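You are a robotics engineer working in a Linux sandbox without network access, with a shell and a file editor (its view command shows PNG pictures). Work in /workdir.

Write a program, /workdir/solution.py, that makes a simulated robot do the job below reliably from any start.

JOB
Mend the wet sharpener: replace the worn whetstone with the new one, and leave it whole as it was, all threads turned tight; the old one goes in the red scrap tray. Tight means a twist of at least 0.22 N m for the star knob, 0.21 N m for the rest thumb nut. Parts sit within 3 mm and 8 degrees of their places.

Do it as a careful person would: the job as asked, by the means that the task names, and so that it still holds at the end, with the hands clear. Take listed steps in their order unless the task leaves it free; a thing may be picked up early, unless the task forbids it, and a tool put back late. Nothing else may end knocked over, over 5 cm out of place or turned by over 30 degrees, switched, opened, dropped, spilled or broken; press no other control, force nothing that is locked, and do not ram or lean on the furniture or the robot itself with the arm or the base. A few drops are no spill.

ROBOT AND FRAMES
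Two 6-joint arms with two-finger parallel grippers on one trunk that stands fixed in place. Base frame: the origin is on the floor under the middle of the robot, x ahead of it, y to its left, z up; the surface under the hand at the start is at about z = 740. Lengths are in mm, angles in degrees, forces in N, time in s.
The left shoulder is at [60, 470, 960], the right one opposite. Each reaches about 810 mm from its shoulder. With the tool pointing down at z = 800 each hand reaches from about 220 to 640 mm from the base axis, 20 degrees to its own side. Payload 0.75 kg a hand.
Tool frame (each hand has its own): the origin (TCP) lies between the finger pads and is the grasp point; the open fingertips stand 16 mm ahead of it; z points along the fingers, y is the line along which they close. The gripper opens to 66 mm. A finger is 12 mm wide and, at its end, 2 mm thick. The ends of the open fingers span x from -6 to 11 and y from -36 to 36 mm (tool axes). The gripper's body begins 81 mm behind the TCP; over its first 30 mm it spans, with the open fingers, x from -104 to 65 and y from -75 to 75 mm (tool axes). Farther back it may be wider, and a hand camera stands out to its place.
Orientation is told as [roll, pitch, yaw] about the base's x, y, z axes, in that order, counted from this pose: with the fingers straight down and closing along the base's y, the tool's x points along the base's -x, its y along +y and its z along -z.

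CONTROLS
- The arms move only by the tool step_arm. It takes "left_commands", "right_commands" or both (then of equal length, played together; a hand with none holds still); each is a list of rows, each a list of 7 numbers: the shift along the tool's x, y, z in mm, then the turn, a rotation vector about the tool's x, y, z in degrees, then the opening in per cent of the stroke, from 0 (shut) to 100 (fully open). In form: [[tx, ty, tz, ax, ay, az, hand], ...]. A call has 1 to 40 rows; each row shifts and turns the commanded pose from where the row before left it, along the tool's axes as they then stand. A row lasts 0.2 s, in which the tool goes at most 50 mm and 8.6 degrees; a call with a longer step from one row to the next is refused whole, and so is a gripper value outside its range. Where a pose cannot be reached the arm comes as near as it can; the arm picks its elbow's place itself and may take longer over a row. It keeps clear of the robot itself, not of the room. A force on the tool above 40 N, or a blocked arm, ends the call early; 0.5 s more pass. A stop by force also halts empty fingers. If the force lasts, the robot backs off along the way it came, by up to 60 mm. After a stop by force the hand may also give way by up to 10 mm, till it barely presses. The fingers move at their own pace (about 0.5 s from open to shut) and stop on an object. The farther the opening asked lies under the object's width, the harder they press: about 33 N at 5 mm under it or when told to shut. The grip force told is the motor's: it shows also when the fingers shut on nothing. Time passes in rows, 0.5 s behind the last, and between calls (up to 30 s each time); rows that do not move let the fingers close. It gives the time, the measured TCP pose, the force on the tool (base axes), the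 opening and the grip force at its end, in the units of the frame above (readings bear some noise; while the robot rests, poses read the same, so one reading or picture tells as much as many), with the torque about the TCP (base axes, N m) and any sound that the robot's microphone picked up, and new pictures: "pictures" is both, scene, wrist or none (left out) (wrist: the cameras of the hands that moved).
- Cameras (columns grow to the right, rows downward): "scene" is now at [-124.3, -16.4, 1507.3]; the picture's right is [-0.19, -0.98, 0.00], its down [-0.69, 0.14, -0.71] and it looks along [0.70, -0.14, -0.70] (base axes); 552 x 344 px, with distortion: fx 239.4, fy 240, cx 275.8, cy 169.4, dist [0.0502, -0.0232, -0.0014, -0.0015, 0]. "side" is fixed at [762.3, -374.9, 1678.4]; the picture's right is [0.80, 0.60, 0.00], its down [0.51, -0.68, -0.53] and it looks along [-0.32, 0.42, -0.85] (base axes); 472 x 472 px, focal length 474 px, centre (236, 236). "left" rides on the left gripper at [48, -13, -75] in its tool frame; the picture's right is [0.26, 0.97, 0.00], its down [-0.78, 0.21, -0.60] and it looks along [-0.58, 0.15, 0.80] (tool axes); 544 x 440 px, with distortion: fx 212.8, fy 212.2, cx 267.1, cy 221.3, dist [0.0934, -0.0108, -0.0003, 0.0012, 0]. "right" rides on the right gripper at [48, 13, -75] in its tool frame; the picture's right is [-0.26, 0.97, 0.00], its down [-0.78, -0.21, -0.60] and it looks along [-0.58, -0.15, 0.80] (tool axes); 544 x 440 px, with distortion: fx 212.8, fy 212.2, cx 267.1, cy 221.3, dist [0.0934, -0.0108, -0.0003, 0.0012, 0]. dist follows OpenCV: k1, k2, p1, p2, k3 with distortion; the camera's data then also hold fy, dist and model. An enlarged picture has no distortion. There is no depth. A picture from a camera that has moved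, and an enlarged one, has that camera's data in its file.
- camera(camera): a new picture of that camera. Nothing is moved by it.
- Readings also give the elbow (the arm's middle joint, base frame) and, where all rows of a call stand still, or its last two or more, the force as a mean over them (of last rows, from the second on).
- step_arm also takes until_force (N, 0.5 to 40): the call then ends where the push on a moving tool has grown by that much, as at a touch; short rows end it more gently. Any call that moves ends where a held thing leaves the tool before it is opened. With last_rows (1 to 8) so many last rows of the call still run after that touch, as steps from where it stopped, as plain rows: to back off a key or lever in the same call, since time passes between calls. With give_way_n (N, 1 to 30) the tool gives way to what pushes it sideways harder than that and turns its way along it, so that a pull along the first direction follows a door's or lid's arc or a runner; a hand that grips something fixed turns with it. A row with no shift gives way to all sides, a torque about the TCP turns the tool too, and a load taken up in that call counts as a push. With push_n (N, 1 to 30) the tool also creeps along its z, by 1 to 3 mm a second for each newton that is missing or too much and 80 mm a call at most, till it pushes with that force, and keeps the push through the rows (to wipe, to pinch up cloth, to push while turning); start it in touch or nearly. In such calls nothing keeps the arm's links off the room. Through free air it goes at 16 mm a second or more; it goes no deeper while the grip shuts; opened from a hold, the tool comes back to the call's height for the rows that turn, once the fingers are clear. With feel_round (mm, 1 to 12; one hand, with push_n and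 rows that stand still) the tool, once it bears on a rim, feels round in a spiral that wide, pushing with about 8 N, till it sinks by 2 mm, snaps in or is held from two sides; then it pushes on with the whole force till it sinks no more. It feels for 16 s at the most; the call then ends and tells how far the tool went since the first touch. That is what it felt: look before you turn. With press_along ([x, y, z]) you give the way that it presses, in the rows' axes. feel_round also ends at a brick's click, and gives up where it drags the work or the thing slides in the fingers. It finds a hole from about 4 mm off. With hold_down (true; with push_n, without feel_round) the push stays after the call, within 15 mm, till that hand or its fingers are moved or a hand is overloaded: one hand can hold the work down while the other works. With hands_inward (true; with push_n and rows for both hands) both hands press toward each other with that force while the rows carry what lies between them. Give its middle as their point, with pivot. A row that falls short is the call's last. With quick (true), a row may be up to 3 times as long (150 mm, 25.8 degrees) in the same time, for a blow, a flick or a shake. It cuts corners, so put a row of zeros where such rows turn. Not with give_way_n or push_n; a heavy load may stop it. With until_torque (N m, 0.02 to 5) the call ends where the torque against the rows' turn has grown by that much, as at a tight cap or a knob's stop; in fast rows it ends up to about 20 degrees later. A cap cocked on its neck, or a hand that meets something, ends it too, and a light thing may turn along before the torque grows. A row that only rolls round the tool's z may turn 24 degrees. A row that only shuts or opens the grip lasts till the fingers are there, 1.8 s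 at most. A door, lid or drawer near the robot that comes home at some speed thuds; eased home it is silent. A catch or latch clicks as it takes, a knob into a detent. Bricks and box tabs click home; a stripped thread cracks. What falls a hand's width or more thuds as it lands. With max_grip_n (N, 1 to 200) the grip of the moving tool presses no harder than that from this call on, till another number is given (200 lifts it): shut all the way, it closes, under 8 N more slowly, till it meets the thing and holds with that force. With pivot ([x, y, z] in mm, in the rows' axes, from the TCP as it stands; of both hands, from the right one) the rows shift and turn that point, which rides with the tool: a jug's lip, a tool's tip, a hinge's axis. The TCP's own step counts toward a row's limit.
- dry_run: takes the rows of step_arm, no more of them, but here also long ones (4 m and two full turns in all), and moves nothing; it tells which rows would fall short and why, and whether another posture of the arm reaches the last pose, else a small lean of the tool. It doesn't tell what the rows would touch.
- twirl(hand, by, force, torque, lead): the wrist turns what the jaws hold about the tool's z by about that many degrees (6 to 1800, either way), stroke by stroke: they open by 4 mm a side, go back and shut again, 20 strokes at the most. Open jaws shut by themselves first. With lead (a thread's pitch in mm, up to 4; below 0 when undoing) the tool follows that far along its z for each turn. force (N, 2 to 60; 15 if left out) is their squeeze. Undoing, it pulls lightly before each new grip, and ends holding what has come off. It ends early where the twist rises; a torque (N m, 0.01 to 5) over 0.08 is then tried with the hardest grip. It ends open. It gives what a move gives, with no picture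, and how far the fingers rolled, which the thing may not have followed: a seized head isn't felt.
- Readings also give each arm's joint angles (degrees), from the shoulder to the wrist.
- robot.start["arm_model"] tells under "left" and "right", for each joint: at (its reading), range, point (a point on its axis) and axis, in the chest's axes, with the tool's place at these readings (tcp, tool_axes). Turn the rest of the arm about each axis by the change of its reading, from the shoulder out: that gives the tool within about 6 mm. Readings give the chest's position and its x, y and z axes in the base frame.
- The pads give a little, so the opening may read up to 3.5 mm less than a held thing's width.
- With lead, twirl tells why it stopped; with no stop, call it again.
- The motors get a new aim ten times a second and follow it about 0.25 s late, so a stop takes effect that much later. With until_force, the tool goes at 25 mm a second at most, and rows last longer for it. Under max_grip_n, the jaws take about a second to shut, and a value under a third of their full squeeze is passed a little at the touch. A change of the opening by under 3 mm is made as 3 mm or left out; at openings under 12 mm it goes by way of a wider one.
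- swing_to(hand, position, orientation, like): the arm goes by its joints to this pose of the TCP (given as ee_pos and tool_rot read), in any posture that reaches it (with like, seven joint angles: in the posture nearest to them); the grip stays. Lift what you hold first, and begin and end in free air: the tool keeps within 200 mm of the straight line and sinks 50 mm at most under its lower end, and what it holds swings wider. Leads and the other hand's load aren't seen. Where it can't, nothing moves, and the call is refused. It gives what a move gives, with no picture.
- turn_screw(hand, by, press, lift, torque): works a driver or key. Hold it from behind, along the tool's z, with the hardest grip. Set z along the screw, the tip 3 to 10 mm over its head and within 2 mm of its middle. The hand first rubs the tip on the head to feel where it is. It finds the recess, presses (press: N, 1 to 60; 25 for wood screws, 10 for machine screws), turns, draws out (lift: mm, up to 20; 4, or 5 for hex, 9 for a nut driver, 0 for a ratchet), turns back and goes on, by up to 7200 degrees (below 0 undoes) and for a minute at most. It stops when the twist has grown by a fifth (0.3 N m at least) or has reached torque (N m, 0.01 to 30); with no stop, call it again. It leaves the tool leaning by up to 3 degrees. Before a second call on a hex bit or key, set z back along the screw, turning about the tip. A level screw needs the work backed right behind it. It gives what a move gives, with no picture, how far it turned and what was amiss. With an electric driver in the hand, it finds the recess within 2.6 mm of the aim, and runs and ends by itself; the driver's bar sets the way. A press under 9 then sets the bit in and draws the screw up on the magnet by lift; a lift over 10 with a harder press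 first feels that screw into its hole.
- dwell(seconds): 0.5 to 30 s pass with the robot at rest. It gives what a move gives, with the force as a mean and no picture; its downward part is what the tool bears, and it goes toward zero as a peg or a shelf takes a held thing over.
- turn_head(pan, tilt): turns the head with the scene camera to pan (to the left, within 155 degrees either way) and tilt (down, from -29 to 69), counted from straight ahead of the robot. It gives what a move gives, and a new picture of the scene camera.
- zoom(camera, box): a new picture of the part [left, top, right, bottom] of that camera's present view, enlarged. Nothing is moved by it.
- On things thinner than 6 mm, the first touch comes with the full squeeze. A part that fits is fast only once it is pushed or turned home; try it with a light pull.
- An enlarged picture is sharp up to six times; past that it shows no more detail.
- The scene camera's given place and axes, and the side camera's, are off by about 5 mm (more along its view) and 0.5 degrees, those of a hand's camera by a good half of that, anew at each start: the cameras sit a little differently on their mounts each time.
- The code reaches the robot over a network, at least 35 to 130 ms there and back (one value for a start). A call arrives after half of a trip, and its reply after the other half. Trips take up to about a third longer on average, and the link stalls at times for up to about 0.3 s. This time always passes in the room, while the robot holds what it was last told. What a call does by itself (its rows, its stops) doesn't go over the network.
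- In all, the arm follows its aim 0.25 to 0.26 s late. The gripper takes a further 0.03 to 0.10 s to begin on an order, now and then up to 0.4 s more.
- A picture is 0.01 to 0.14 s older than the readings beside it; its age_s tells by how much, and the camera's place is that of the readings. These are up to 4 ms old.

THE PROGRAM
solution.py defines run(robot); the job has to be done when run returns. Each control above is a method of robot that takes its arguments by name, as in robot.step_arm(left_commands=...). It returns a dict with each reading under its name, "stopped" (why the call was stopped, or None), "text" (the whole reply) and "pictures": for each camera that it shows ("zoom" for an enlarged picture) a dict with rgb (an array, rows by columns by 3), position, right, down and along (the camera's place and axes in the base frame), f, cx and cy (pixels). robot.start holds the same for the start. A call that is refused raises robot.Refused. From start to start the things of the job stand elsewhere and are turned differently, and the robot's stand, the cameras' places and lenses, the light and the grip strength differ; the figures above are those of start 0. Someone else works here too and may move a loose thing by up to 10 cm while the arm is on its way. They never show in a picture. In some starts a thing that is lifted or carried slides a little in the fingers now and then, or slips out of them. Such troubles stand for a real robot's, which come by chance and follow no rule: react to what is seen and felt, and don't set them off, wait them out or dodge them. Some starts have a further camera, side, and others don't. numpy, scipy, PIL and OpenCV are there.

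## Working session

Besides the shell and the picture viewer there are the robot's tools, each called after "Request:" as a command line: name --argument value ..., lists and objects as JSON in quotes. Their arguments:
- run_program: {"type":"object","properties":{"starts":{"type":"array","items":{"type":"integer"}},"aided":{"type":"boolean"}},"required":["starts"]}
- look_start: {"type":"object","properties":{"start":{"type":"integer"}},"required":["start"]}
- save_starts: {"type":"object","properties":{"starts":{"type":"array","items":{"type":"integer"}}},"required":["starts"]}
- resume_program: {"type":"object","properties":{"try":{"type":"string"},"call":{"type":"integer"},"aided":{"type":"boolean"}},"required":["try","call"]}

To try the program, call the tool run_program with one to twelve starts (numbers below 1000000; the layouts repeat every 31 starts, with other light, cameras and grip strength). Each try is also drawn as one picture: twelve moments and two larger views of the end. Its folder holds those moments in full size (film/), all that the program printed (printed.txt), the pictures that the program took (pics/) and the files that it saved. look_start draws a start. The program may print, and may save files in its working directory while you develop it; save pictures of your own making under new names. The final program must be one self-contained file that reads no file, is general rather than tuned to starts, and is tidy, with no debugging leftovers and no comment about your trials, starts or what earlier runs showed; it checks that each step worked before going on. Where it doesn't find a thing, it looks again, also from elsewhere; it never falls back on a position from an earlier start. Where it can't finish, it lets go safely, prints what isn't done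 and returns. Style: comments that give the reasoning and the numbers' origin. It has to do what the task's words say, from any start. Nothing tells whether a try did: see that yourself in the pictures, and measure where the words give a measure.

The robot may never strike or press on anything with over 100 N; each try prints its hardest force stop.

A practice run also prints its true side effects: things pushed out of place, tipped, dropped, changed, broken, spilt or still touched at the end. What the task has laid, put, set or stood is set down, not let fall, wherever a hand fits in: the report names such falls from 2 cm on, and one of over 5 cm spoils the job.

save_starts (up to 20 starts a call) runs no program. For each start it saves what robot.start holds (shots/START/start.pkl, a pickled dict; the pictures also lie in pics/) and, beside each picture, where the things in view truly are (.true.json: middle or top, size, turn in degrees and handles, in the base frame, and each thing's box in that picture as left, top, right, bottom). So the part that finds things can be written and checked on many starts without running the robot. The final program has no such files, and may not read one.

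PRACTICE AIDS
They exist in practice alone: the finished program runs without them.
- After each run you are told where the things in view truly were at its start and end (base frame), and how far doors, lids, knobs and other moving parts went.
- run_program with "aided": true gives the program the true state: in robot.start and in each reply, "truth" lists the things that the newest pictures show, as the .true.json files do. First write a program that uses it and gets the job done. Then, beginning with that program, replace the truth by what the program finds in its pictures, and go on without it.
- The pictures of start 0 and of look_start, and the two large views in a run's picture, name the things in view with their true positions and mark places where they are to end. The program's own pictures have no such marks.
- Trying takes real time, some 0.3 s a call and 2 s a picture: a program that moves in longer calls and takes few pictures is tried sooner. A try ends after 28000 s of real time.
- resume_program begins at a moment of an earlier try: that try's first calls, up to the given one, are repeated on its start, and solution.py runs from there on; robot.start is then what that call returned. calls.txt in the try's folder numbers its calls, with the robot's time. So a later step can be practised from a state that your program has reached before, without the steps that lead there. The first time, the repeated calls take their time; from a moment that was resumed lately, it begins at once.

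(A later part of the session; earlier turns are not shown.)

View /workdir/v/a.png

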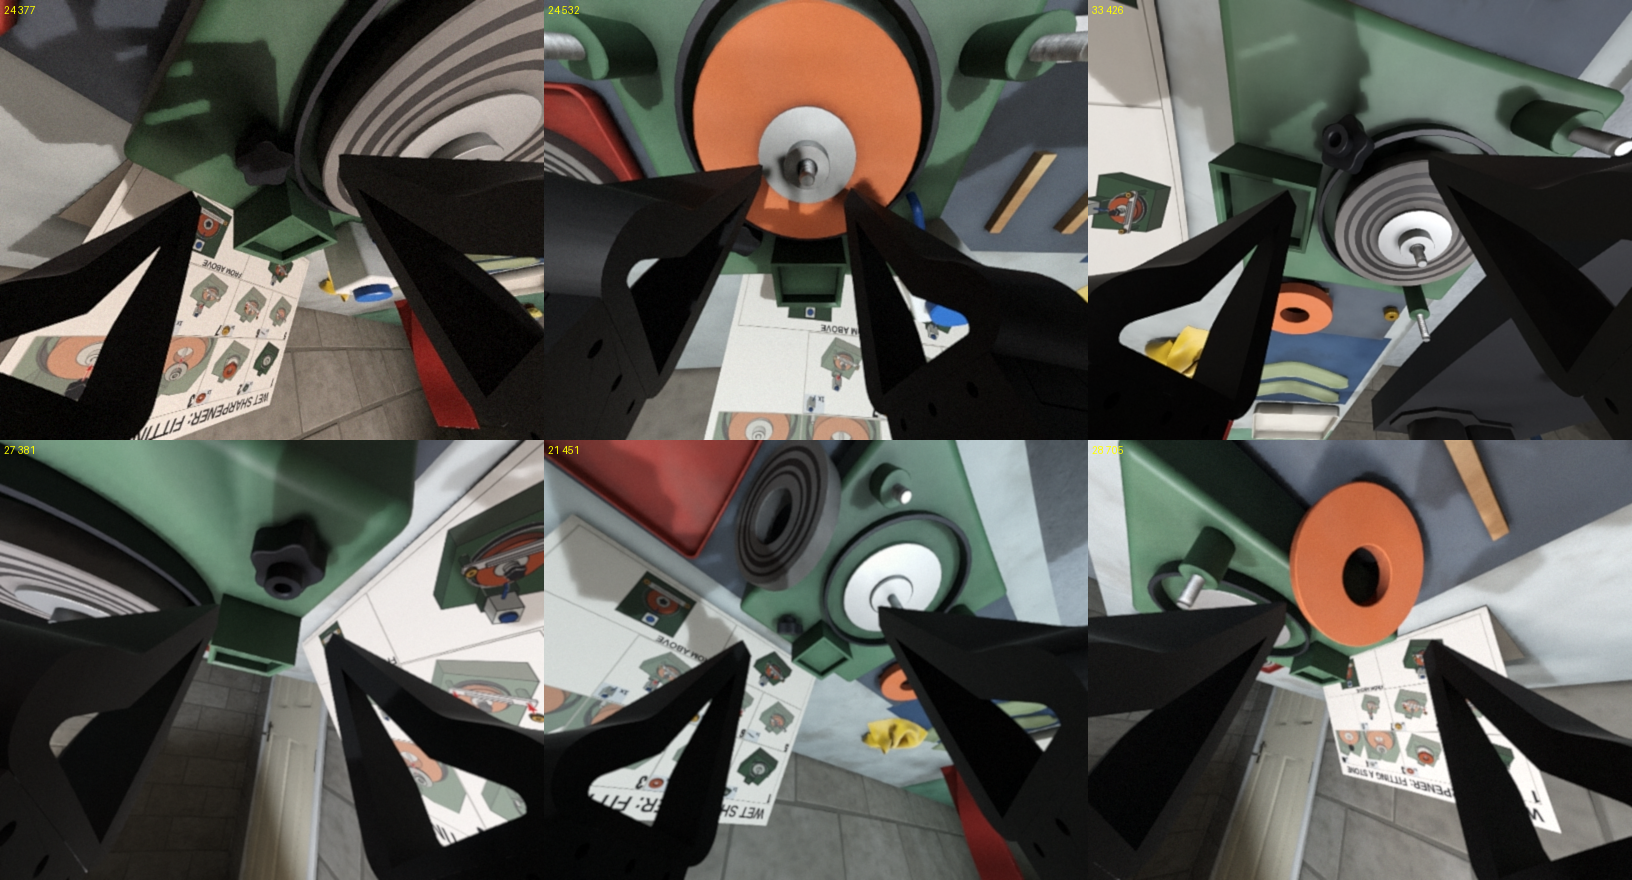

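```bash
cd /workdir; export OMP_NUM_THREADS=1; awk '$1>=75 && $1<=300' runs/036_start125/dbg.txt | cut -c1-250 | head -90; sed -n '120,200p' runs/036_start125/calls.txt | cut -c1-170
```

```text
  75   settle 2 tol 0.9 [-2.47 -0.71 -4.08] -> [-0.79  0.36  0.87 -0.08  0.07  0.13]
  77   took drip feeder 49.1 33.0 [ 0.27  0.   54.44]
  79   slide True 4:(-0.7,0.1,-0.1) 7:(-0.1,0.8,0.1) rot [ 0.17 -0.09  0.25] F [2.3, -0.6, -3.0]
  80   travel [-102. -362.   91.] tilt 0 yaw 90 miss [-2.17  1.03  0.47 -0.15  0.5  -0.08] bias [-0.09 -0.23  0.25  0.15  0.02 -0.31] play [ 0.12 -0.04  0.04 -0.09 -0.    0.  ]
  81   look r 0.81 98 innov [-0.23  0.72  0.29  0.11  0.13 -0.03] at [-100. -363.   35.]
  81   held drip feeder 0.79 165 [ 1.23 -0.4   0.06  0.1  -0.03  0.29]  err [ 0.7 -0.1 -0.8] yaw -0.2/0.0 tilt 0.5/0
  85   slide True 20:(-0.8,0.2,-1.6) 13:(-1.4,0.4,-0.1) 6:(-0.7,0.4,-1.3) rot [0.14 0.16 0.01] F [0.2, 0.4, -0.1]
  86   settle 1 tol 1.5 [-0.75  0.43 -2.28] -> [ 0.24  0.71 -1.2   0.16 -0.07  0.03]
  88   slide True 1:(-0.5,0.5,-0.5) -2:(-0.5,0.4,-1.2) rot [0.15 0.02 0.16] F [0.1, 0.7, 1.8]
  96   slide True 14:(-1.0,0.1,0.7) 28:(0.3,0.2,0.6) 42:(0.0,0.6,0.4) 56:(0.7,0.6,0.7) 70:(0.1,-0.4,0.2) 84:(0.1,0.0,0.1) rot [0.1 0.1 0.4] F [1.5, -0.1, -2.1]
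  97   look r 0.68 339 innov [-0.34 -0.05 -0.55  0.04  0.21 -0.05] at [-102. -363.  128.]
  97   seen drip feeder 0.95 122 [-100.4  -362.68   -0.03] err [ 1.   0.6 -0.2] yaw -0.1/0.0 tilt 0.9/0
  97   seen scrap tray 1.0 24 [  70.11 -274.01    0.16] err [0.1 1.  0.2] yaw 0.3/0.0 tilt 0.2/0
  97 ===== 6 take off the left thumb nut t 279.4 wall 517 cpu 229
  98   travel [-47.  95. 170.] tilt 2 yaw 54 miss [ 0.35  1.13  0.05  0.02  0.03 -0.08] bias [-0.1  -0.45  0.36  0.19  0.04 -0.28] play [ 0.12 -0.    0.05 -0.06  0.01  0.01]
  99   look r 0.82 616 innov [ 0.23  0.22 -0.02 -0.14 -0.09  0.02] at [-49.  92. 160.]
  99   seen left thumb nut 0.78 47 [-46.67  95.25 119.97] err [ 0.4  0.3 -1. ] yaw -0.0/0.0 tilt 0.4/0
 100   settle 1 tol 1.5 [ 0.63  1.34 -4.99] -> [-0.47  0.1   0.5   0.06 -0.09  0.18]
 102   slide True 13:(0.9,1.8,5.0) 2:(0.1,-0.5,1.5) rot [ 0.18 -0.06  0.14] F [-0.4, -0.4, 0.6]
 103   look r 0.84 590 innov [-0.12  0.38 -0.14 -0.13 -0.05 -0.03] at [-48.  94. 136.]
 136   settle 4 tol 1.0 [  0.04  -3.18 -13.98] -> [ 0.55 -0.38  0.65  0.02  0.04 -0.1 ]
 164 STOPPED stopped in row 6 (right hand): the force on the tool passed its limit at 40 N (the readings are from after the stop); the commanded pose is now the measured one
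 164    roll -288 q5 54.01 twist 0.04 gap 0.0
 164 !!! Trying to take off the left thumb nut: it has slipped out of the fingers.
 167   travel [-97.  66. 304.] tilt 20 yaw 30 miss [-0.76  1.44  1.61  0.11 -0.05 -0.05] bias [-0.01  0.02  0.43  0.05 -0.02 -0.01] play [ 0.13  0.06  0.05 -0.12 -0.01 -0.01]
 168   look r 0.82 633 innov [ 0.16  0.07 -0.27  0.05  0.07 -0.06] at [-95.  65. 290.]
 168   cands left thumb nut cpu 0 [(33, 0.9, [-47.0, 95.0, 127.0], 0), (7, 0.63, [26.0, 138.0, -0.0], 1), (2, 0.24, [42.0, 145.0, 0.0], 1)] TRUE [([-47.0, 95.0, 136.0], 0), ([-47.0, -95.0, 129.0], 0)]
 169   travel [-64.  85. 197.] tilt 20 yaw 30 miss [-4.05  2.51  0.98  0.03  0.06  0.35] bias [-0.12  0.04  0.43  0.06 -0.06 -0.  ] play [ 0.05  0.04  0.05 -0.12 -0.01  0.01]
 170   look r 0.8 586 innov [-0.11 -0.17  0.08 -0.03 -0.01  0.01] at [-59.  83. 185.]
 170   cands left thumb nut cpu 1 [(55, 1.0, [-47.0, 95.0, 128.0], 4), (26, 0.66, [-56.0, 90.0, 137.0], 90), (24, 0.6, [-47.0, 95.0, 150.0], 178)] TRUE [([-47.0, 95.0, 136.0], 0), ([-47.0, -95.0, 129.0], 0)]
 170   seen left thumb nut 1.0 55.0 [-47.23  95.22 127.69] err [ 0.3  0.3 -0.3] yaw -0.0/86.0 tilt 4.2/0
 171   travel [-47.  95. 170.] tilt 2 yaw 54 miss [-0.43 -0.37  1.8   0.4   0.18  0.14] bias [-0.09  0.02  0.51 -0.1  -0.03  0.24] play [ 0.06  0.04  0.03 -0.04 -0.02  0.03]
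 172   look r 0.84 559 innov [ 0.23  0.09 -0.12 -0.04 -0.02  0.02] at [-48.  93. 157.]
 172   seen left thumb nut 0.92 58 [-46.67  95.07 127.5 ] err [ 0.4  0.1 -0.5] yaw -0.0/86.0 tilt 0.7/0
 173   settle 1 tol 1.5 [ 0.02  0.06 -2.36] -> [ 0.61 -1.25  2.11 -0.   -0.31 -0.38]
 175   slide True 13:(2.9,3.3,6.2) 2:(1.7,2.2,6.1) rot [ 0.52 -0.44 -0.15] F [-4.4, -4.2, -0.7]
 176   look r 0.82 480 innov [ 0.07 -0.   -0.24 -0.06 -0.09  0.04] at [-50.  91. 127.]
 193   settle 7 tol 1.0 [ -2.52   0.37 -11.28] -> [ 0.23 -0.39  0.25 -0.1  -0.05  0.  ]
 195 STOPPED stopped in row 5 (right hand): the held thing left the tool; the commanded pose is now the measured one
 195    roll -288 q5 30.49 twist -0.01 gap 0.0
 195 !!! Trying to take off the left thumb nut: it has slipped out of the fingers.
 198   travel [-89.  21. 291.] tilt 30 yaw 60 miss [ 0.32 -0.41 -1.64 -0.15 -0.06  0.31] bias [-0.12 -0.24  0.87  0.07 -0.32  0.03] play [ 0.07  0.02  0.02 -0.12  0.02  0.01]
 199   look r 0.81 510 innov [ 0.73 -0.21  0.84  0.14  0.22 -0.11] at [-88.  25. 282.]
 199   cands left thumb nut cpu 3 [(32, 0.88, [-47.0, 95.0, 128.0], 3), (30, 0.86, [0.0, 202.0, 14.0], 92), (21, 0.63, [-46.0, 96.0, 152.0], 173)] TRUE [([-47.0, 95.0, 136.0], 0), ([-47.0, -95.0, 129.0], 0)]
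 200   travel [-47.  76. 197.] tilt 20 yaw -90 miss [ 0.51  0.08  3.21  0.35 -0.34 -0.28] bias [-0.12 -0.17  0.94  0.1  -0.19 -0.09] play [ 0.07 -0.03  0.01 -0.12 -0.01  0.05]
 201   look r 0.86 685 innov [-0.04 -0.66 -0.14  0.06  0.09 -0.04] at [-47.  82. 184.]
 201   cands left thumb nut cpu 1 [(5, 0.31, [-50.0, 65.0, 134.0], 87)] TRUE [([-47.0, 95.0, 136.0], 0), ([-47.0, -95.0, 129.0], 0)]
 201   UNSEEN left thumb nut 0.31 17.5 [-50.36  64.81 133.72] err [ -5.4 -22.5  -1.9] yaw -75.0/-52.0 tilt 87.5/0 BAD
 202   travel [-204. -435.  289.] tilt 3 yaw 0 miss [-0.46  0.46 -2.28  0.55  0.14  0.43] bias [-0.09 -0.39  0.85 -0.   -0.25  0.34] play [ 0.07 -0.05  0.01 -0.12 -0.02  0.07]
 203   travel [  2. 206.  64.] tilt 10 yaw -60 miss [ 5.25  0.77  2.16 -0.02 -0.39  0.24] bias [ 0.12 -0.31  0.77 -0.05 -0.28 -0.16] play [ 0.    0.01  0.02 -0.08 -0.06  0.01]
 204   look l 0.65 217 innov [-1.51 -0.18 -1.28 -0.26  0.12  0.26] at [ -3. 205.  51.]
 204   cands left thumb nut cpu 0 [] TRUE [([-47.0, 95.0, 136.0], 0), ([-47.0, -95.0, 129.0], 0)]
 206   travel [ 25. 196.  65.] tilt 0 yaw -120 miss [ 0.02 -1.12 -1.39 -0.21  0.03  0.21] bias [ 0.09 -0.37  0.88 -0.09 -0.31 -0.18] play [ 0.01  0.02  0.   -0.08 -0.04  0.01]
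 207   look l 0.85 116 innov [-2.38  0.78  0.9   0.38 -0.29  0.5 ] at [ 27. 198.  54.]
 207   cands left thumb nut cpu 0 [] TRUE [([-47.0, 95.0, 136.0], 0), ([-47.0, -95.0, 129.0], 0)]
 208   travel [-210.  638.  287.] tilt 4 yaw 5 miss [-1.2  -0.47 -2.23  0.12  0.12  0.43] bias [ 0.05 -0.15  0.51 -0.04 -0.24 -0.45] play [ 0.01  0.03  0.01 -0.08 -0.08  0.04]
 209   cands left thumb nut cpu 1 [(44, 1.0, [-47.0, 95.0, 129.0], 0), (44, 1.0, [-40.0, 95.0, 121.0], 2), (24, 0.87, [2.0, 95.0, 75.0], 1)] TRUE [([-47.0, 95.0, 136.0], 0), ([-47.0, -95.0, 129.0], 0)]
 210   cands left thumb nut cpu 0 [(35, 0.91, [-60.0, -90.0, 135.0], 4)] TRUE [([-47.0, 95.0, 136.0], 0), ([-47.0, -95.0, 129.0], 0)]
 211   travel [-56. 112. 197.] tilt 20 yaw -60 miss [ 0.3  -1.02  0.68  0.13 -0.24 -0.4 ] bias [-0.01 -0.26  0.7  -0.03 -0.35 -0.25] play [ 0.02  0.02  0.03 -0.1  -0.1   0.02]
 212   look l 0.78 529 innov [-1.33  1.28 -0.69 -0.21 -0.11  0.32] at [-55. 111. 186.]
 212   cands left thumb nut cpu 1 [(45, 0.91, [-47.0, 96.0, 128.0], 4), (22, 0.59, [-53.0, 105.0, 138.0], 92), (21, 0.56, [-48.0, 97.0, 151.0], 179)] TRUE [([-47.0, 95.0, 136.0], 0), ([-47.0, -95.0, 129.0], 0)]
 212   seen left thumb nut 0.91 50.0 [-46.86  95.99 127.8 ] err [ 0.3  0.4 -0.2] yaw 0.0/-52.0 tilt 4.4/0
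 213   travel [-208.  640.  290.] tilt 4 yaw 5 miss [ 0.43 -0.2   0.15 -0.09  0.17 -0.08] bias [-0.04 -0.38  0.78 -0.04 -0.42 -0.26] play [ 0.02  0.01  0.03 -0.11 -0.09  0.02]
 214   travel [-47.  95. 170.] tilt 2 yaw 54 miss [-0.59  0.66  0.51  0.19 -0.11  0.1 ] bias [-0.12 -0.35  0.86 -0.04 -0.23  0.33] play [ 0.08 -0.05  0.02 -0.12 -0.03  0.07]
 215   look r 0.83 549 innov [-0.26  0.33  0.12 -0.04  0.    0.06] at [-48.  92. 157.]
 215   seen left thumb nut 0.94 59 [-46.8   95.1  127.61] err [ 0.2  0.1 -0.4] yaw 0.0/-52.0 tilt 0.5/0
 217   slide True 13:(0.9,2.2,3.9) 2:(1.0,2.0,1.8) rot [ 0.04 -0.01 -0.08] F [1.2, -0.5, 1.7]
 218   look r 0.81 483 innov [-0.15 -0.05 -0.21  0.03 -0.08  0.09] at [-49.  91. 128.]
 224   settle 4 tol 1.0 [ 1.02  1.95 -2.24] -> [-0.19 -0.1  -1.14  0.06 -0.13 -0.09]
 237   settle 8 tol 1.0 [ 0.25 -0.86 -8.93] -> [ 1.89  3.44  4.31  0.78 -0.52  0.13]
 240 TEXT heard: thud
 250   settle 8 tol 1.0 [ 0.92  2.47 -4.72] -> [-1.07 -1.77  1.72 -0.17  0.18 -0.02]
 252   slide True 14:(-0.5,-0.6,3.2) 28:(-1.1,-1.6,3.0) rot [-0.33  0.31 -0.03] F [-2.7, -3.5, 0.0]
 253   look r 0.85 545 innov [ 0.27  0.08  0.05 -0.05  0.03  0.  ] at [-45.  97. 155.]
 253   cands left thumb nut cpu 0 [] TRUE [([-9.0, 204.0, 8.0], 180), ([-47.0, -95.0, 129.0], 0)]
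 254   travel [-47.  37. 304.] tilt 20 yaw -90 miss [-1.76 -0.84  0.58 -0.65  0.45  0.05] bias [-0.2  -0.67  1.21  0.08 -0.58 -0.06] play [ 0.08  0.06 -0.   -0.12 -0.09  0.04]
 255   look r 0.81 578 innov [-0.57 -0.41 -0.72 -0.08 -0.16  0.03] at [-45.  44. 293.]
 255   cands left thumb nut cpu 0 [(38, 1.0, [-9.0, 204.0, -0.0], 2), (4, 0.32, [9.0, 199.0, -0.0], 0)] TRUE [([-9.0, 204.0, 8.0], 180), ([-47.0, -95.0, 129.0], 0)]
 256   travel [-204. -435.  289.] tilt 3 yaw 0 miss [-0.79  0.99 -0.93 -0.05 -0.24  0.35] bias [-0.25 -0.45  0.87  0.07 -0.36  0.08] play [ 0.08  0.05 -0.01 -0.12 -0.12  0.06]
 257   travel [ -9. 204.  65.] tilt 0 yaw 0 miss [ 3.51  0.27  2.07 -0.2  -0.46 -0.02] bias [ 0.09 -0.37  0.92 -0.03 -0.41 -0.15] play [ 0.01  0.    0.05 -0.09 -0.08  0.01]
 258   look l 0.73 36 innov [-1.   -0.07  0.12  0.08  0.28 -0.08] at [-14. 204.  51.]
 258   cands left thumb nut cpu 1 [(18, 0.59, [-1.0, 202.0, 11.0], 83), (17, 0.86, [-10.0, 204.0, -4.0], 7), (16, 0.57, [-2.0, 209.0, 12.0], 90)] TRUE [([-9.0, 204.0, 8.0], 180), ([-47.0, -95.0, 129.0], 0)]
 258   UNSEEN left thumb nut 0.59 29.57 [ -0.9  201.84  11.18] err [ 0.4 -0.4  4.2] yaw -13.8/109.0 tilt 82.8/180 BAD
 259   travel [-208.  640.  290.] tilt 4 yaw 5 miss [-1.14  0.43 -1.61 -0.1   0.01  0.21] bias [ 0.22 -0.29  0.7  -0.03 -0.35 -0.11] play [ 0.02  0.01  0.06 -0.09 -0.1   0.02]
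 260   cands left thumb nut cpu 0 [(37, 1.0, [-11.0, 204.0, -1.0], 6), (2, 0.24, [-4.0, 188.0, -0.0], 1)] TRUE [([-9.0, 204.0, 8.0], 180), ([-47.0, -95.0, 129.0], 0)]
 261   cands left thumb nut cpu 0 [(35, 0.91, [-60.0, -90.0, 135.0], 4)] TRUE [([-9.0, 204.0, 8.0], 180), ([-47.0, -95.0, 129.0], 0)]
 263   travel [-10. 204.  65.] tilt 0 yaw -120 miss [-0.33 -0.41 -0.91 -0.19  0.12  0.23] bias [ 0.24 -0.37  0.92 -0.1  -0.44 -0.09] play [ 0.03  0.01  0.07 -0.08 -0.11  0.02]
 264   look l 0.89 85 innov [-0.54 -1.96  0.18 -0.28 -0.36  0.35] at [ -9. 208.  54.]
 264   cands left thumb nut cpu 1 [(37, 0.81, [-10.0, 205.0, 15.0], 176), (25, 0.79, [-10.0, 206.0, -2.0], 6), (23, 0.66, [-10.0, 196.0, 13.0], 90)] TRUE [([-9.0, 204.0, 8.0], 180), ([-47.0, -95.0, 129.0], 0)]
 264   seen left thumb nut 0.81 45.64 [ -9.61 204.77  15.33] err [-0.7  0.3 -0.7] yaw 180.0/109.0 tilt 3.5/180
120 316.4 s step_arm
121 319.4 s step_arm
122 320.4 s step_arm
123 321.2 s step_arm
124 324.1 s step_arm
125 325.1 s step_arm
126 325.9 s step_arm
127 326.8 s step_arm
128 327.7 s step_arm
129 330.7 s step_arm
130 331.8 s step_arm
131 332.5 s step_arm
132 335.5 s step_arm
133 336.9 s step_arm
134 337.7 s step_arm
135 338.5 s step_arm
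136 339.3 s step_arm
137 340.4 s step_arm
138 343.4 s step_arm
139 344.4 s step_arm
140 345.3 s step_arm
141 348.3 s step_arm
142 349.3 s step_arm
143 350.2 s step_arm
144 351.2 s step_arm
145 354.2 s step_arm
146 355.2 s step_arm
147 356.0 s step_arm
148 359.0 s step_arm
149 360.6 s step_arm
150 361.6 s step_arm
151 364.6 s step_arm
152 365.6 s step_arm
153 366.6 s step_arm
154 369.6 s step_arm
155 370.8 s step_arm
156 371.8 s step_arm
157 373.3 s step_arm
158 376.4 s step_arm
159 377.4 s step_arm
160 378.2 s step_arm
161 381.2 s step_arm
162 382.2 s step_arm
163 383.2 s step_arm
164 385.1 s step_arm
165 386.1 s step_arm
166 387.5 s step_arm
167 389.9 s step_arm
168 390.8 s step_arm
169 392.9 s step_arm
170 393.7 s step_arm
171 396.8 s step_arm
172 397.6 s step_arm
173 398.5 s step_arm
174 400.1 s step_arm
175 401.5 s step_arm
176 402.3 s step_arm
177 403.4 s step_arm
178 405.4 s step_arm
179 406.5 s step_arm
180 407.4 s step_arm
181 408.2 s step_arm
182 409.2 s step_arm
183 412.3 s step_arm
184 413.3 s step_arm
185 414.1 s step_arm
186 417.1 s step_arm
187 418.5 s step_arm
188 419.5 s step_arm
189 420.3 s step_arm
190 421.3 s step_arm
191 422.1 s step_arm
192 422.8 s step_arm
193 423.6 s step_arm
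194 424.6 s step_arm
195 426.6 s step_arm
196 427.6 s step_arm
197 429.0 s step_arm
198 431.8 s step_arm
199 432.6 s step_arm
200 442.5 s step_arm
```

```bash
cd /workdir; export OMP_NUM_THREADS=1; grep -v -e "look " -e settle -e " roll " -e slide -e travel runs/036_start125/dbg.txt | awk '$1>=787' | cut -c1-260 | head -100; grep -n "def toppled" -A4 src/1_geometry.py; grep cands runs/036_start121/dbg.txt | tail -3; grep cands runs/036_start128/dbg.txt | tail -3
```

```text
 787 DROPPED star knob [  3.74  -1.75 170.89] 10 11
 789 !!! Trying to fit and tighten the star knob: forced drop.
 794   cands star knob cpu 6 [(17, 0.79, [86.0, -53.0, 90.0], 91), (16, 0.75, [63.0, -47.0, 94.0], 2), (14, 0.71, [80.0, -51.0, 96.0], 174)] TRUE [([75.0, -50.0, 94.0], 137)]
 796   cands star knob cpu 2 [(27, 0.66, [81.0, -54.0, 103.0], 138), (19, 0.57, [59.0, -49.0, 94.0], 21), (15, 0.51, [56.0, -59.0, 92.0], 1)] TRUE [([75.0, -50.0, 94.0], 137)]
 796   UNSEEN star knob 0.66 41.67 [ 81.06 -54.13 103.37] err [ 0.1 -0.4  1.5] yaw 162.1/252.0 tilt 41.6/137
 798   cands star knob cpu 2 [(38, 0.81, [81.0, -54.0, 103.0], 140), (14, 0.51, [57.0, -51.0, 90.0], 23), (12, 0.46, [55.0, -27.0, 110.0], 90)] TRUE [([75.0, -50.0, 94.0], 137)]
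 798   seen star knob 0.81 46.67 [ 81.06 -53.54 102.87] err [0.5 0.2 0.8] yaw 159.7/252.0 tilt 39.6/137
 798   plan star knob cpu 0 lie [ 0.63  0.12 -0.77] None
 798   plan star knob cpu 0 lie [-0.43 -0.47 -0.77] ('right', array([ 0.14,  0.47, -0.87]), array([ 0.64, -0.  ,  0.77]))
 801   cands star knob cpu 1 [(25, 0.61, [81.0, -54.0, 104.0], 133), (13, 0.42, [72.0, -52.0, 78.0], 2), (13, 0.45, [86.0, -62.0, 91.0], 87)] TRUE [([75.0, -50.0, 94.0], 137)]
 801   seen star knob 0.56 45 [ 82.16 -53.01 101.16] err [ 0.3  0.  -0.2] yaw 21.7/252.0 tilt 45.3/137
 801   plan star knob cpu 0 lie [-0.57 -0.42 -0.71] ('right', array([-0.  ,  0.42, -0.91]), array([ 0.64, -0.  ,  0.77]))
 804   cands star knob cpu 1 [(19, 0.54, [81.0, -57.0, 101.0], 135), (17, 0.58, [79.0, -48.0, 79.0], 22), (16, 0.58, [71.0, -41.0, 94.0], 49)] TRUE [([75.0, -50.0, 94.0], 137)]
 804   seen star knob 0.5 39 [ 81.55 -57.1  100.98] err [ 0.1 -3.4 -0.5] yaw 16.8/252.0 tilt 45.0/137
 808   cands star knob cpu 3 [(23, 0.54, [82.0, -54.0, 101.0], 132), (17, 0.51, [81.0, -50.0, 77.0], 23), (15, 0.45, [86.0, -60.0, 90.0], 88)] TRUE [([75.0, -50.0, 94.0], 137)]
 808   seen star knob 0.58 55 [ 81.63 -53.92 100.93] err [ 0.  -0.6 -0.6] yaw 18.9/252.0 tilt 44.5/137
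 812 !!! Trying to fit and tighten the star knob: something holds the hand back.
 816   cands star knob cpu 5 [(17, 0.7, [81.0, -49.0, 95.0], 178), (15, 0.6, [89.0, -59.0, 90.0], 89), (14, 0.59, [83.0, -59.0, 90.0], 93)] TRUE [([75.0, -50.0, 94.0], 137)]
 818   cands star knob cpu 7 [(49, 0.87, [82.0, -54.0, 104.0], 137), (30, 0.73, [75.0, -42.0, 83.0], 22), (30, 0.73, [72.0, -53.0, 82.0], 20)] TRUE [([75.0, -50.0, 94.0], 137)]
 818   seen star knob 0.87 55.83 [ 82.02 -53.87 103.8 ] err [ 1.  -0.   2.1] yaw 161.5/252.0 tilt 42.6/137
 818   plan star knob cpu 0 lie [ 0.67  0.12 -0.74] None
 818   plan star knob cpu 0 lie [-0.47 -0.49 -0.74] ('right', array([ 0.09,  0.5 , -0.86]), array([ 0.64, -0.  ,  0.77]))
 822   cands star knob cpu 2 [(24, 0.6, [80.0, -53.0, 105.0], 136), (22, 0.57, [79.0, -59.0, 104.0], 131), (13, 0.51, [79.0, -50.0, 80.0], 23)] TRUE [([75.0, -50.0, 94.0], 137)]
 822   seen star knob 0.51 40 [ 82.24 -53.25 101.03] err [ 0.4 -0.2 -0.4] yaw 21.5/252.0 tilt 45.2/137
 829   cands star knob cpu 2 [(26, 0.56, [78.0, -59.0, 104.0], 129), (15, 0.51, [81.0, -52.0, 96.0], 173), (14, 0.4, [74.0, -57.0, 77.0], 1)] TRUE [([75.0, -50.0, 94.0], 137)]
 829   seen star knob 0.56 54 [ 81.75 -53.49 100.97] err [ 0.  -0.4 -0.5] yaw 19.9/252.0 tilt 44.9/137
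 832   took star knob 33.0 32.9 [-5.58  0.    3.85]
 837   held star knob 0.67 59 [-0.48 -0.35 -0.46  0.04 -0.85 -0.46]  err [-0.4 -0.8  0.5] yaw 90.2/-42.0 tilt 46.1/131
 848   cands star knob cpu 1 [(32, 0.92, [53.0, -83.0, 75.0], 1), (3, 0.38, [156.0, -167.0, 1.0], 1), (3, 0.38, [157.0, -134.0, -0.0], 0)] TRUE [([53.0, -81.0, 85.0], 180)]
 850   cands star knob cpu 3 [(52, 0.84, [53.0, -81.0, 96.0], 178), (33, 0.78, [53.0, -79.0, 74.0], 2), (21, 0.58, [67.0, -88.0, 91.0], 90)] TRUE [([53.0, -81.0, 85.0], 180)]
 850   seen star knob 0.84 61.53 [ 52.54 -81.12  96.25] err [-0.5  0.2  0.8] yaw -117.8/-28.0 tilt 1.6/180
 850   plan star knob cpu 0 lie [ 0.  0. -1.] ('right', array([-0.45,  0.46, -0.77]), array([-0.64,  0.  ,  0.77]))
 853   cands star knob cpu 2 [(53, 0.88, [54.0, -82.0, 98.0], 176), (27, 0.63, [51.0, -93.0, 80.0], 40), (24, 0.55, [57.0, -75.0, 89.0], 88)] TRUE [([53.0, -81.0, 85.0], 180)]
 853   seen star knob 0.77 63 [ 53.05 -80.96  96.64] err [-0.1  0.3  1.1] yaw -46.6/-28.0 tilt 1.4/180
 857   cands star knob cpu 2 [(49, 0.84, [53.0, -81.0, 96.0], 176), (23, 0.58, [49.0, -89.0, 78.0], 17), (23, 0.43, [59.0, -88.0, 76.0], 3)] TRUE [([53.0, -81.0, 85.0], 180)]
 857   seen star knob 0.76 66 [ 52.57 -80.68  96.06] err [-0.5  0.6  0.6] yaw -47.8/-28.0 tilt 1.5/180
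 862   took star knob 32.5 32.9 [-4.45  0.    2.89]
 867   held star knob 0.67 58 [ 0.2  -0.04  0.26  0.27  0.14 -0.47]  err [-0.1  0.5 -0.8] yaw 135.8/0.0 tilt 89.5/89
 876   seen star knob 0.61 43 [-99.07 -91.2   90.39] err [-1.6 -1.9 -1.5] yaw 140.7/-1.0 tilt 89.7/90
 876   plan star knob cpu 0 lie [1. 0. 0.] ('right', array([-0.64, -0.02, -0.77]), array([-0.77,  0.  , -0.64]))
 881   cands star knob cpu 5 [(27, 0.82, [-97.0, -90.0, 89.0], 87), (21, 0.66, [-82.0, -91.0, 97.0], 174), (19, 0.65, [-84.0, -91.0, 75.0], 1)] TRUE [([-87.0, -89.0, 92.0], 90)]
 883   cands star knob cpu 2 [(23, 0.67, [-92.0, -89.0, 80.0], 42), (22, 0.6, [-84.0, -101.0, 101.0], 136), (22, 0.61, [-97.0, -91.0, 101.0], 131)] TRUE [([-87.0, -89.0, 92.0], 90)]
 883   UNSEEN star knob 0.67 34.17 [-92.32 -89.18  79.85] err [ 1.6 -0.8 -4.3] yaw 176.8/-1.0 tilt 41.6/90 BAD
 886   cands star knob cpu 2 [(7, 0.34, [3.0, -155.0, -1.0], 1), (5, 0.26, [3.0, -144.0, 21.0], 179), (5, 0.29, [19.0, -139.0, 23.0], 126)] TRUE [([-87.0, -89.0, 92.0], 90)]
 886   UNSEEN star knob 0.34 19.23 [   2.97 -155.23   -0.59] err [ 90.  -66.5 -82.1] yaw 12.7/-1.0 tilt 1.5/90 BAD
 889   cands star knob cpu 2 [(13, 0.52, [-162.0, -45.0, -8.0], 45), (7, 0.33, [-175.0, -61.0, 9.0], 177), (5, 0.29, [-170.0, -55.0, -10.0], 19)] TRUE [([-87.0, -89.0, 92.0], 90)]
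 889   UNSEEN star knob 0.52 24.79 [-162.27  -44.5    -7.67] err [-78.   37.6 -92.3] yaw 72.5/-1.0 tilt 45.2/90 BAD
 891   cands star knob cpu 8 [(6, 0.41, [-117.0, 12.0, -0.0], 1)] TRUE [([-87.0, -89.0, 92.0], 90)]
 892   cands star knob cpu 2 [(36, 0.91, [-86.0, -90.0, 76.0], 4), (5, 0.38, [-117.0, 2.0, -0.0], 2)] TRUE [([-87.0, -89.0, 92.0], 90)]
 895   cands star knob cpu 2 [(28, 0.66, [-99.0, -89.0, 91.0], 83), (26, 0.68, [-81.0, -90.0, 74.0], 4), (20, 0.59, [-95.0, -92.0, 81.0], 48)] TRUE [([-87.0, -89.0, 92.0], 90)]
 895   UNSEEN star knob 0.66 42.5 [-98.61 -89.12  91.17] err [-1.2  0.6  0.5] yaw -176.2/-1.0 tilt 82.9/90
 895   seen star knob 0.67 34.17 [-92.32 -89.18  79.85] err [ 1.6 -0.8 -4.3] yaw 176.8/-1.0 tilt 41.6/90 BAD
 895   plan star knob cpu 0 lie [ 0.66 -0.02  0.75] ('right', array([-0.03,  0.02, -1.  ]), array([-0.64,  0.  , -0.77]))
 897   cands star knob cpu 2 [(34, 0.78, [-98.0, -90.0, 89.0], 89), (31, 0.74, [-68.0, -90.0, 90.0], 89), (18, 0.54, [-95.0, -91.0, 83.0], 46)] TRUE [([-87.0, -89.0, 92.0], 90)]
 897   seen star knob 0.78 43.82 [-97.56 -90.14  89.28] err [-0.1 -0.7 -2.6] yaw 97.9/-1.0 tilt 89.1/90
 897   plan star knob cpu 0 lie [0.99 0.16 0.02] None
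 897   plan star knob cpu 0 lie [0.99 0.16 0.02] ('right', array([ 0.02, -0.16, -0.99]), array([-1.,  0., -0.]))
 900   seen star knob 0.86 56 [-99.7  -89.48  88.5 ] err [-2.2 -0.6 -3. ] yaw 99.8/-1.0 tilt 87.5/90
 904   cands star knob cpu 3 [(29, 0.64, [-100.0, -89.0, 89.0], 85), (16, 0.47, [-83.0, -99.0, 77.0], 23), (15, 0.45, [-95.0, -100.0, 78.0], 43)] TRUE [([-87.0, -89.0, 92.0], 90)]
 904   seen star knob 0.54 47 [-98.51 -89.39  90.03] err [-1.  -0.5 -2.1] yaw 13.8/-1.0 tilt 89.3/90
 908   took star knob 33.8 33.1 [-9.76  0.   11.6 ]
 914   held star knob 0.38 35 [0. 0. 0. 0. 0. 0.]  err [ 0.6 -0.9 -2.5] yaw 40.7/149.0 tilt 89.9/90
 923   seen star knob 0.59 40 [-81.39  42.66  90.26] err [ 1.  -0.4 -1.7] yaw -83.9/149.0 tilt 89.9/90
 923   plan star knob cpu 0 lie [1. 0. 0.] ('right', array([ 0.53, -0.37, -0.77]), array([-0.77,  0.  , -0.64]))
 926   UNSEEN star knob 0.48 31 [-82.9   40.64  90.83] err [ 0.5 -1.1 -1.1] yaw -107.7/149.0 tilt 89.7/90
 928   cands star knob cpu 6 [(22, 0.76, [-93.0, 49.0, 75.0], 2), (21, 0.68, [-99.0, 45.0, 89.0], 91), (18, 0.57, [-88.0, 46.0, 97.0], 177)] TRUE [([-91.0, 49.0, 92.0], 90)]
 930   cands star knob cpu 2 [] TRUE [([-91.0, 49.0, 92.0], 90)]
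 932   cands star knob cpu 2 [(38, 0.84, [-81.0, 42.0, 89.0], 87), (31, 0.66, [-95.0, 59.0, 104.0], 140), (23, 0.69, [-93.0, 49.0, 74.0], 2)] TRUE [([-91.0, 49.0, 92.0], 90)]
 932   seen star knob 0.84 45.0 [-81.3   42.48  89.47] err [ 0.8 -1.  -2. ] yaw -106.4/149.0 tilt 87.1/90
 932   plan star knob cpu 0 lie [0.98 0.18 0.05] None
 932   plan star knob cpu 0 lie [0.98 0.18 0.05] ('right', array([ 0.05,  0.18, -0.98]), array([-1.,  0., -0.]))
 935   cands star knob cpu 1 [(32, 0.65, [-91.0, 58.0, 79.0], 2), (31, 0.75, [-81.0, 42.0, 89.0], 88), (26, 0.59, [-93.0, 59.0, 102.0], 137)] TRUE [([-91.0, 49.0, 92.0], 90)]
 935   seen star knob 0.63 42 [-81.76  42.79  89.98] err [ 0.2 -0.9 -2. ] yaw -52.8/149.0 tilt 90.0/90
 935   plan star knob cpu 0 lie [1. 0. 0.] ('right', array([-0., -0., -1.]), array([-1.,  0., -0.]))
 938   cands star knob cpu 1 [(28, 0.6, [-91.0, 63.0, 101.0], 133), (27, 0.68, [-103.0, 56.0, 83.0], 47), (27, 0.68, [-81.0, 43.0, 92.0], 90)] TRUE [([-91.0, 49.0, 92.0], 90)]
 938   seen star knob 0.6 41 [-81.3   42.61  90.23] err [ 1.1 -0.4 -1.7] yaw -81.2/149.0 tilt 89.8/90
 943   cands star knob cpu 2 [(30, 0.63, [-91.0, 40.0, 78.0], 49), (26, 0.61, [-83.0, 40.0, 89.0], 87), (24, 0.59, [-92.0, 52.0, 75.0], 4)] TRUE [([-91.0, 49.0, 92.0], 90)]
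 943   seen star knob 0.54 45 [-83.06  40.03  90.04] err [ 0.  -2.1 -1.8] yaw -51.0/149.0 tilt 89.2/90
 948   took star knob 35.1 32.9 [-8.92  0.   12.27]
 953   held star knob 0.42 35 [ 0.87 -0.51 -2.83 -0.04 -0.4   1.22] SLID err [-0.9 -1.4  1.1] yaw 171.2/161.0 tilt 89.7/90
 964   seen star knob 0.72 48 [-78.89  45.51  90.2 ] err [ 0.4 -0.4 -1.7] yaw -58.0/161.0 tilt 89.6/90
 964   plan star knob cpu 0 lie [1. 0. 0.] None
 964   plan star knob cpu 0 lie [1. 0. 0.] ('right', array([ 0.,  0., -1.]), array([-1.,  0., -0.]))
 967   seen star knob 0.74 50 [-79.48  44.85  90.1 ] err [-0.  -0.8 -1.9] yaw -66.9/161.0 tilt 89.9/90
 972   seen star knob 0.55 46 [-80.72  42.32  90.27] err [-0.6 -2.1 -1.7] yaw -88.5/161.0 tilt 89.7/90
 977   took star knob 35.6 33.4 [-10.42   0.     9.59]
 982   held star knob 0.55 48 [ 0.6  -0.31  0.06 -0.14  0.12  0.15]  err [ 0.2 -2.1 -1.5] yaw -82.6/164.0 tilt 89.8/90
 991   seen star knob 0.64 44 [-80.26  45.18  90.04] err [ 0.9 -0.2 -1.9] yaw -17.9/164.0 tilt 89.4/90
 991   plan star knob cpu 0 lie [1. 0. 0.] None
 991   plan star knob cpu 0 lie [1. 0. 0.] ('right', array([ 0.,  0., -1.]), array([-1.,  0., -0.]))
 994   seen star knob 0.65 44 [-80.56  45.27  90.01] err [ 0.6 -0.2 -2. ] yaw -108.5/164.0 tilt 90.0/90
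 999   seen star knob 0.65 55 [-81.33  43.04  90.07] err [ 0.2 -1.5 -1.9] yaw -80.4/164.0 tilt 89.6/90
1002   took star knob 35.1 32.6 [-9.83  0.    9.26]
1007   held star knob 0.4 37 [0. 0. 0. 0. 0. 0.]  err [ 0.4 -0.7 -1.8] yaw -95.1/159.0 tilt 90.0/90
1016   seen star knob 0.65 45 [-79.81  42.82  90.09] err [ 0.7  0.3 -1.9] yaw -53.8/159.0 tilt 89.7/90
1016   plan star knob cpu 0 lie [1. 0. 0.] None
1016   plan star knob cpu 0 lie [1. 0. 0.] ('right', array([ 0., -0., -1.]), array([-1.,  0., -0.]))
1019   seen star knob 0.72 49 [-79.97  42.69  90.02] err [ 0.6  0.2 -1.9] yaw -81.2/159.0 tilt 89.8/90
1023   seen star knob 0.59 50 [-80.98  40.63  90.33] err [ 0.1 -0.9 -1.7] yaw -117.8/159.0 tilt 90.0/90
1028   took star knob 35.1 33.2 [-10.08   0.    11.72]
113:def toppled(T):
114-    return T[2, 2] < 0.75       # by more than about 40 degrees
115-
116-
117-def first(items):
 471   cands worn stone cpu 4 [(40, 0.4, [41.0, -149.0, 55.0], 28), (34, 0.33, [13.0, -29.0, 99.0], 19), (34, 0.3, [12.0, -39.0, 96.0], 6)] TRUE [([40.0, -138.0, 62.0], 63)]
 473   cands worn stone cpu 11 [(33, 0.28, [-23.0, 20.0, 101.0], 23), (28, 0.25, [34.0, 258.0, 30.0], 8), (26, 0.23, [-14.0, 15.0, 91.0], 6)] TRUE [([40.0, -138.0, 62.0], 63)]
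 474   cands worn stone cpu 8 [(32, 0.32, [136.0, -206.0, 29.0], 27), (25, 0.25, [-35.0, -8.0, 101.0], 24), (24, 0.23, [49.0, -80.0, 96.0], 5)] TRUE [([40.0, -138.0, 62.0], 63)]
 557   cands star knob cpu 7 [(22, 0.54, [-104.0, 323.0, 21.0], 178), (21, 0.58, [-105.0, 326.0, -3.0], 2), (18, 0.53, [-99.0, 311.0, 16.0], 91)] TRUE [([-92.0, 320.0, 17.0], 90)]
 562   cands star knob cpu 6 [(40, 0.96, [-95.0, 310.0, 15.0], 87), (12, 0.55, [-113.0, 381.0, 1.0], 3), (11, 0.57, [-229.0, 253.0, -12.0], 2)] TRUE [([-92.0, 320.0, 17.0], 90)]
 564   cands star knob cpu 7 [(34, 0.83, [-98.0, 310.0, 14.0], 88), (16, 0.49, [-88.0, 319.0, 22.0], 176), (15, 0.51, [-93.0, 316.0, 5.0], 43)] TRUE [([-92.0, 320.0, 17.0], 90)]
```

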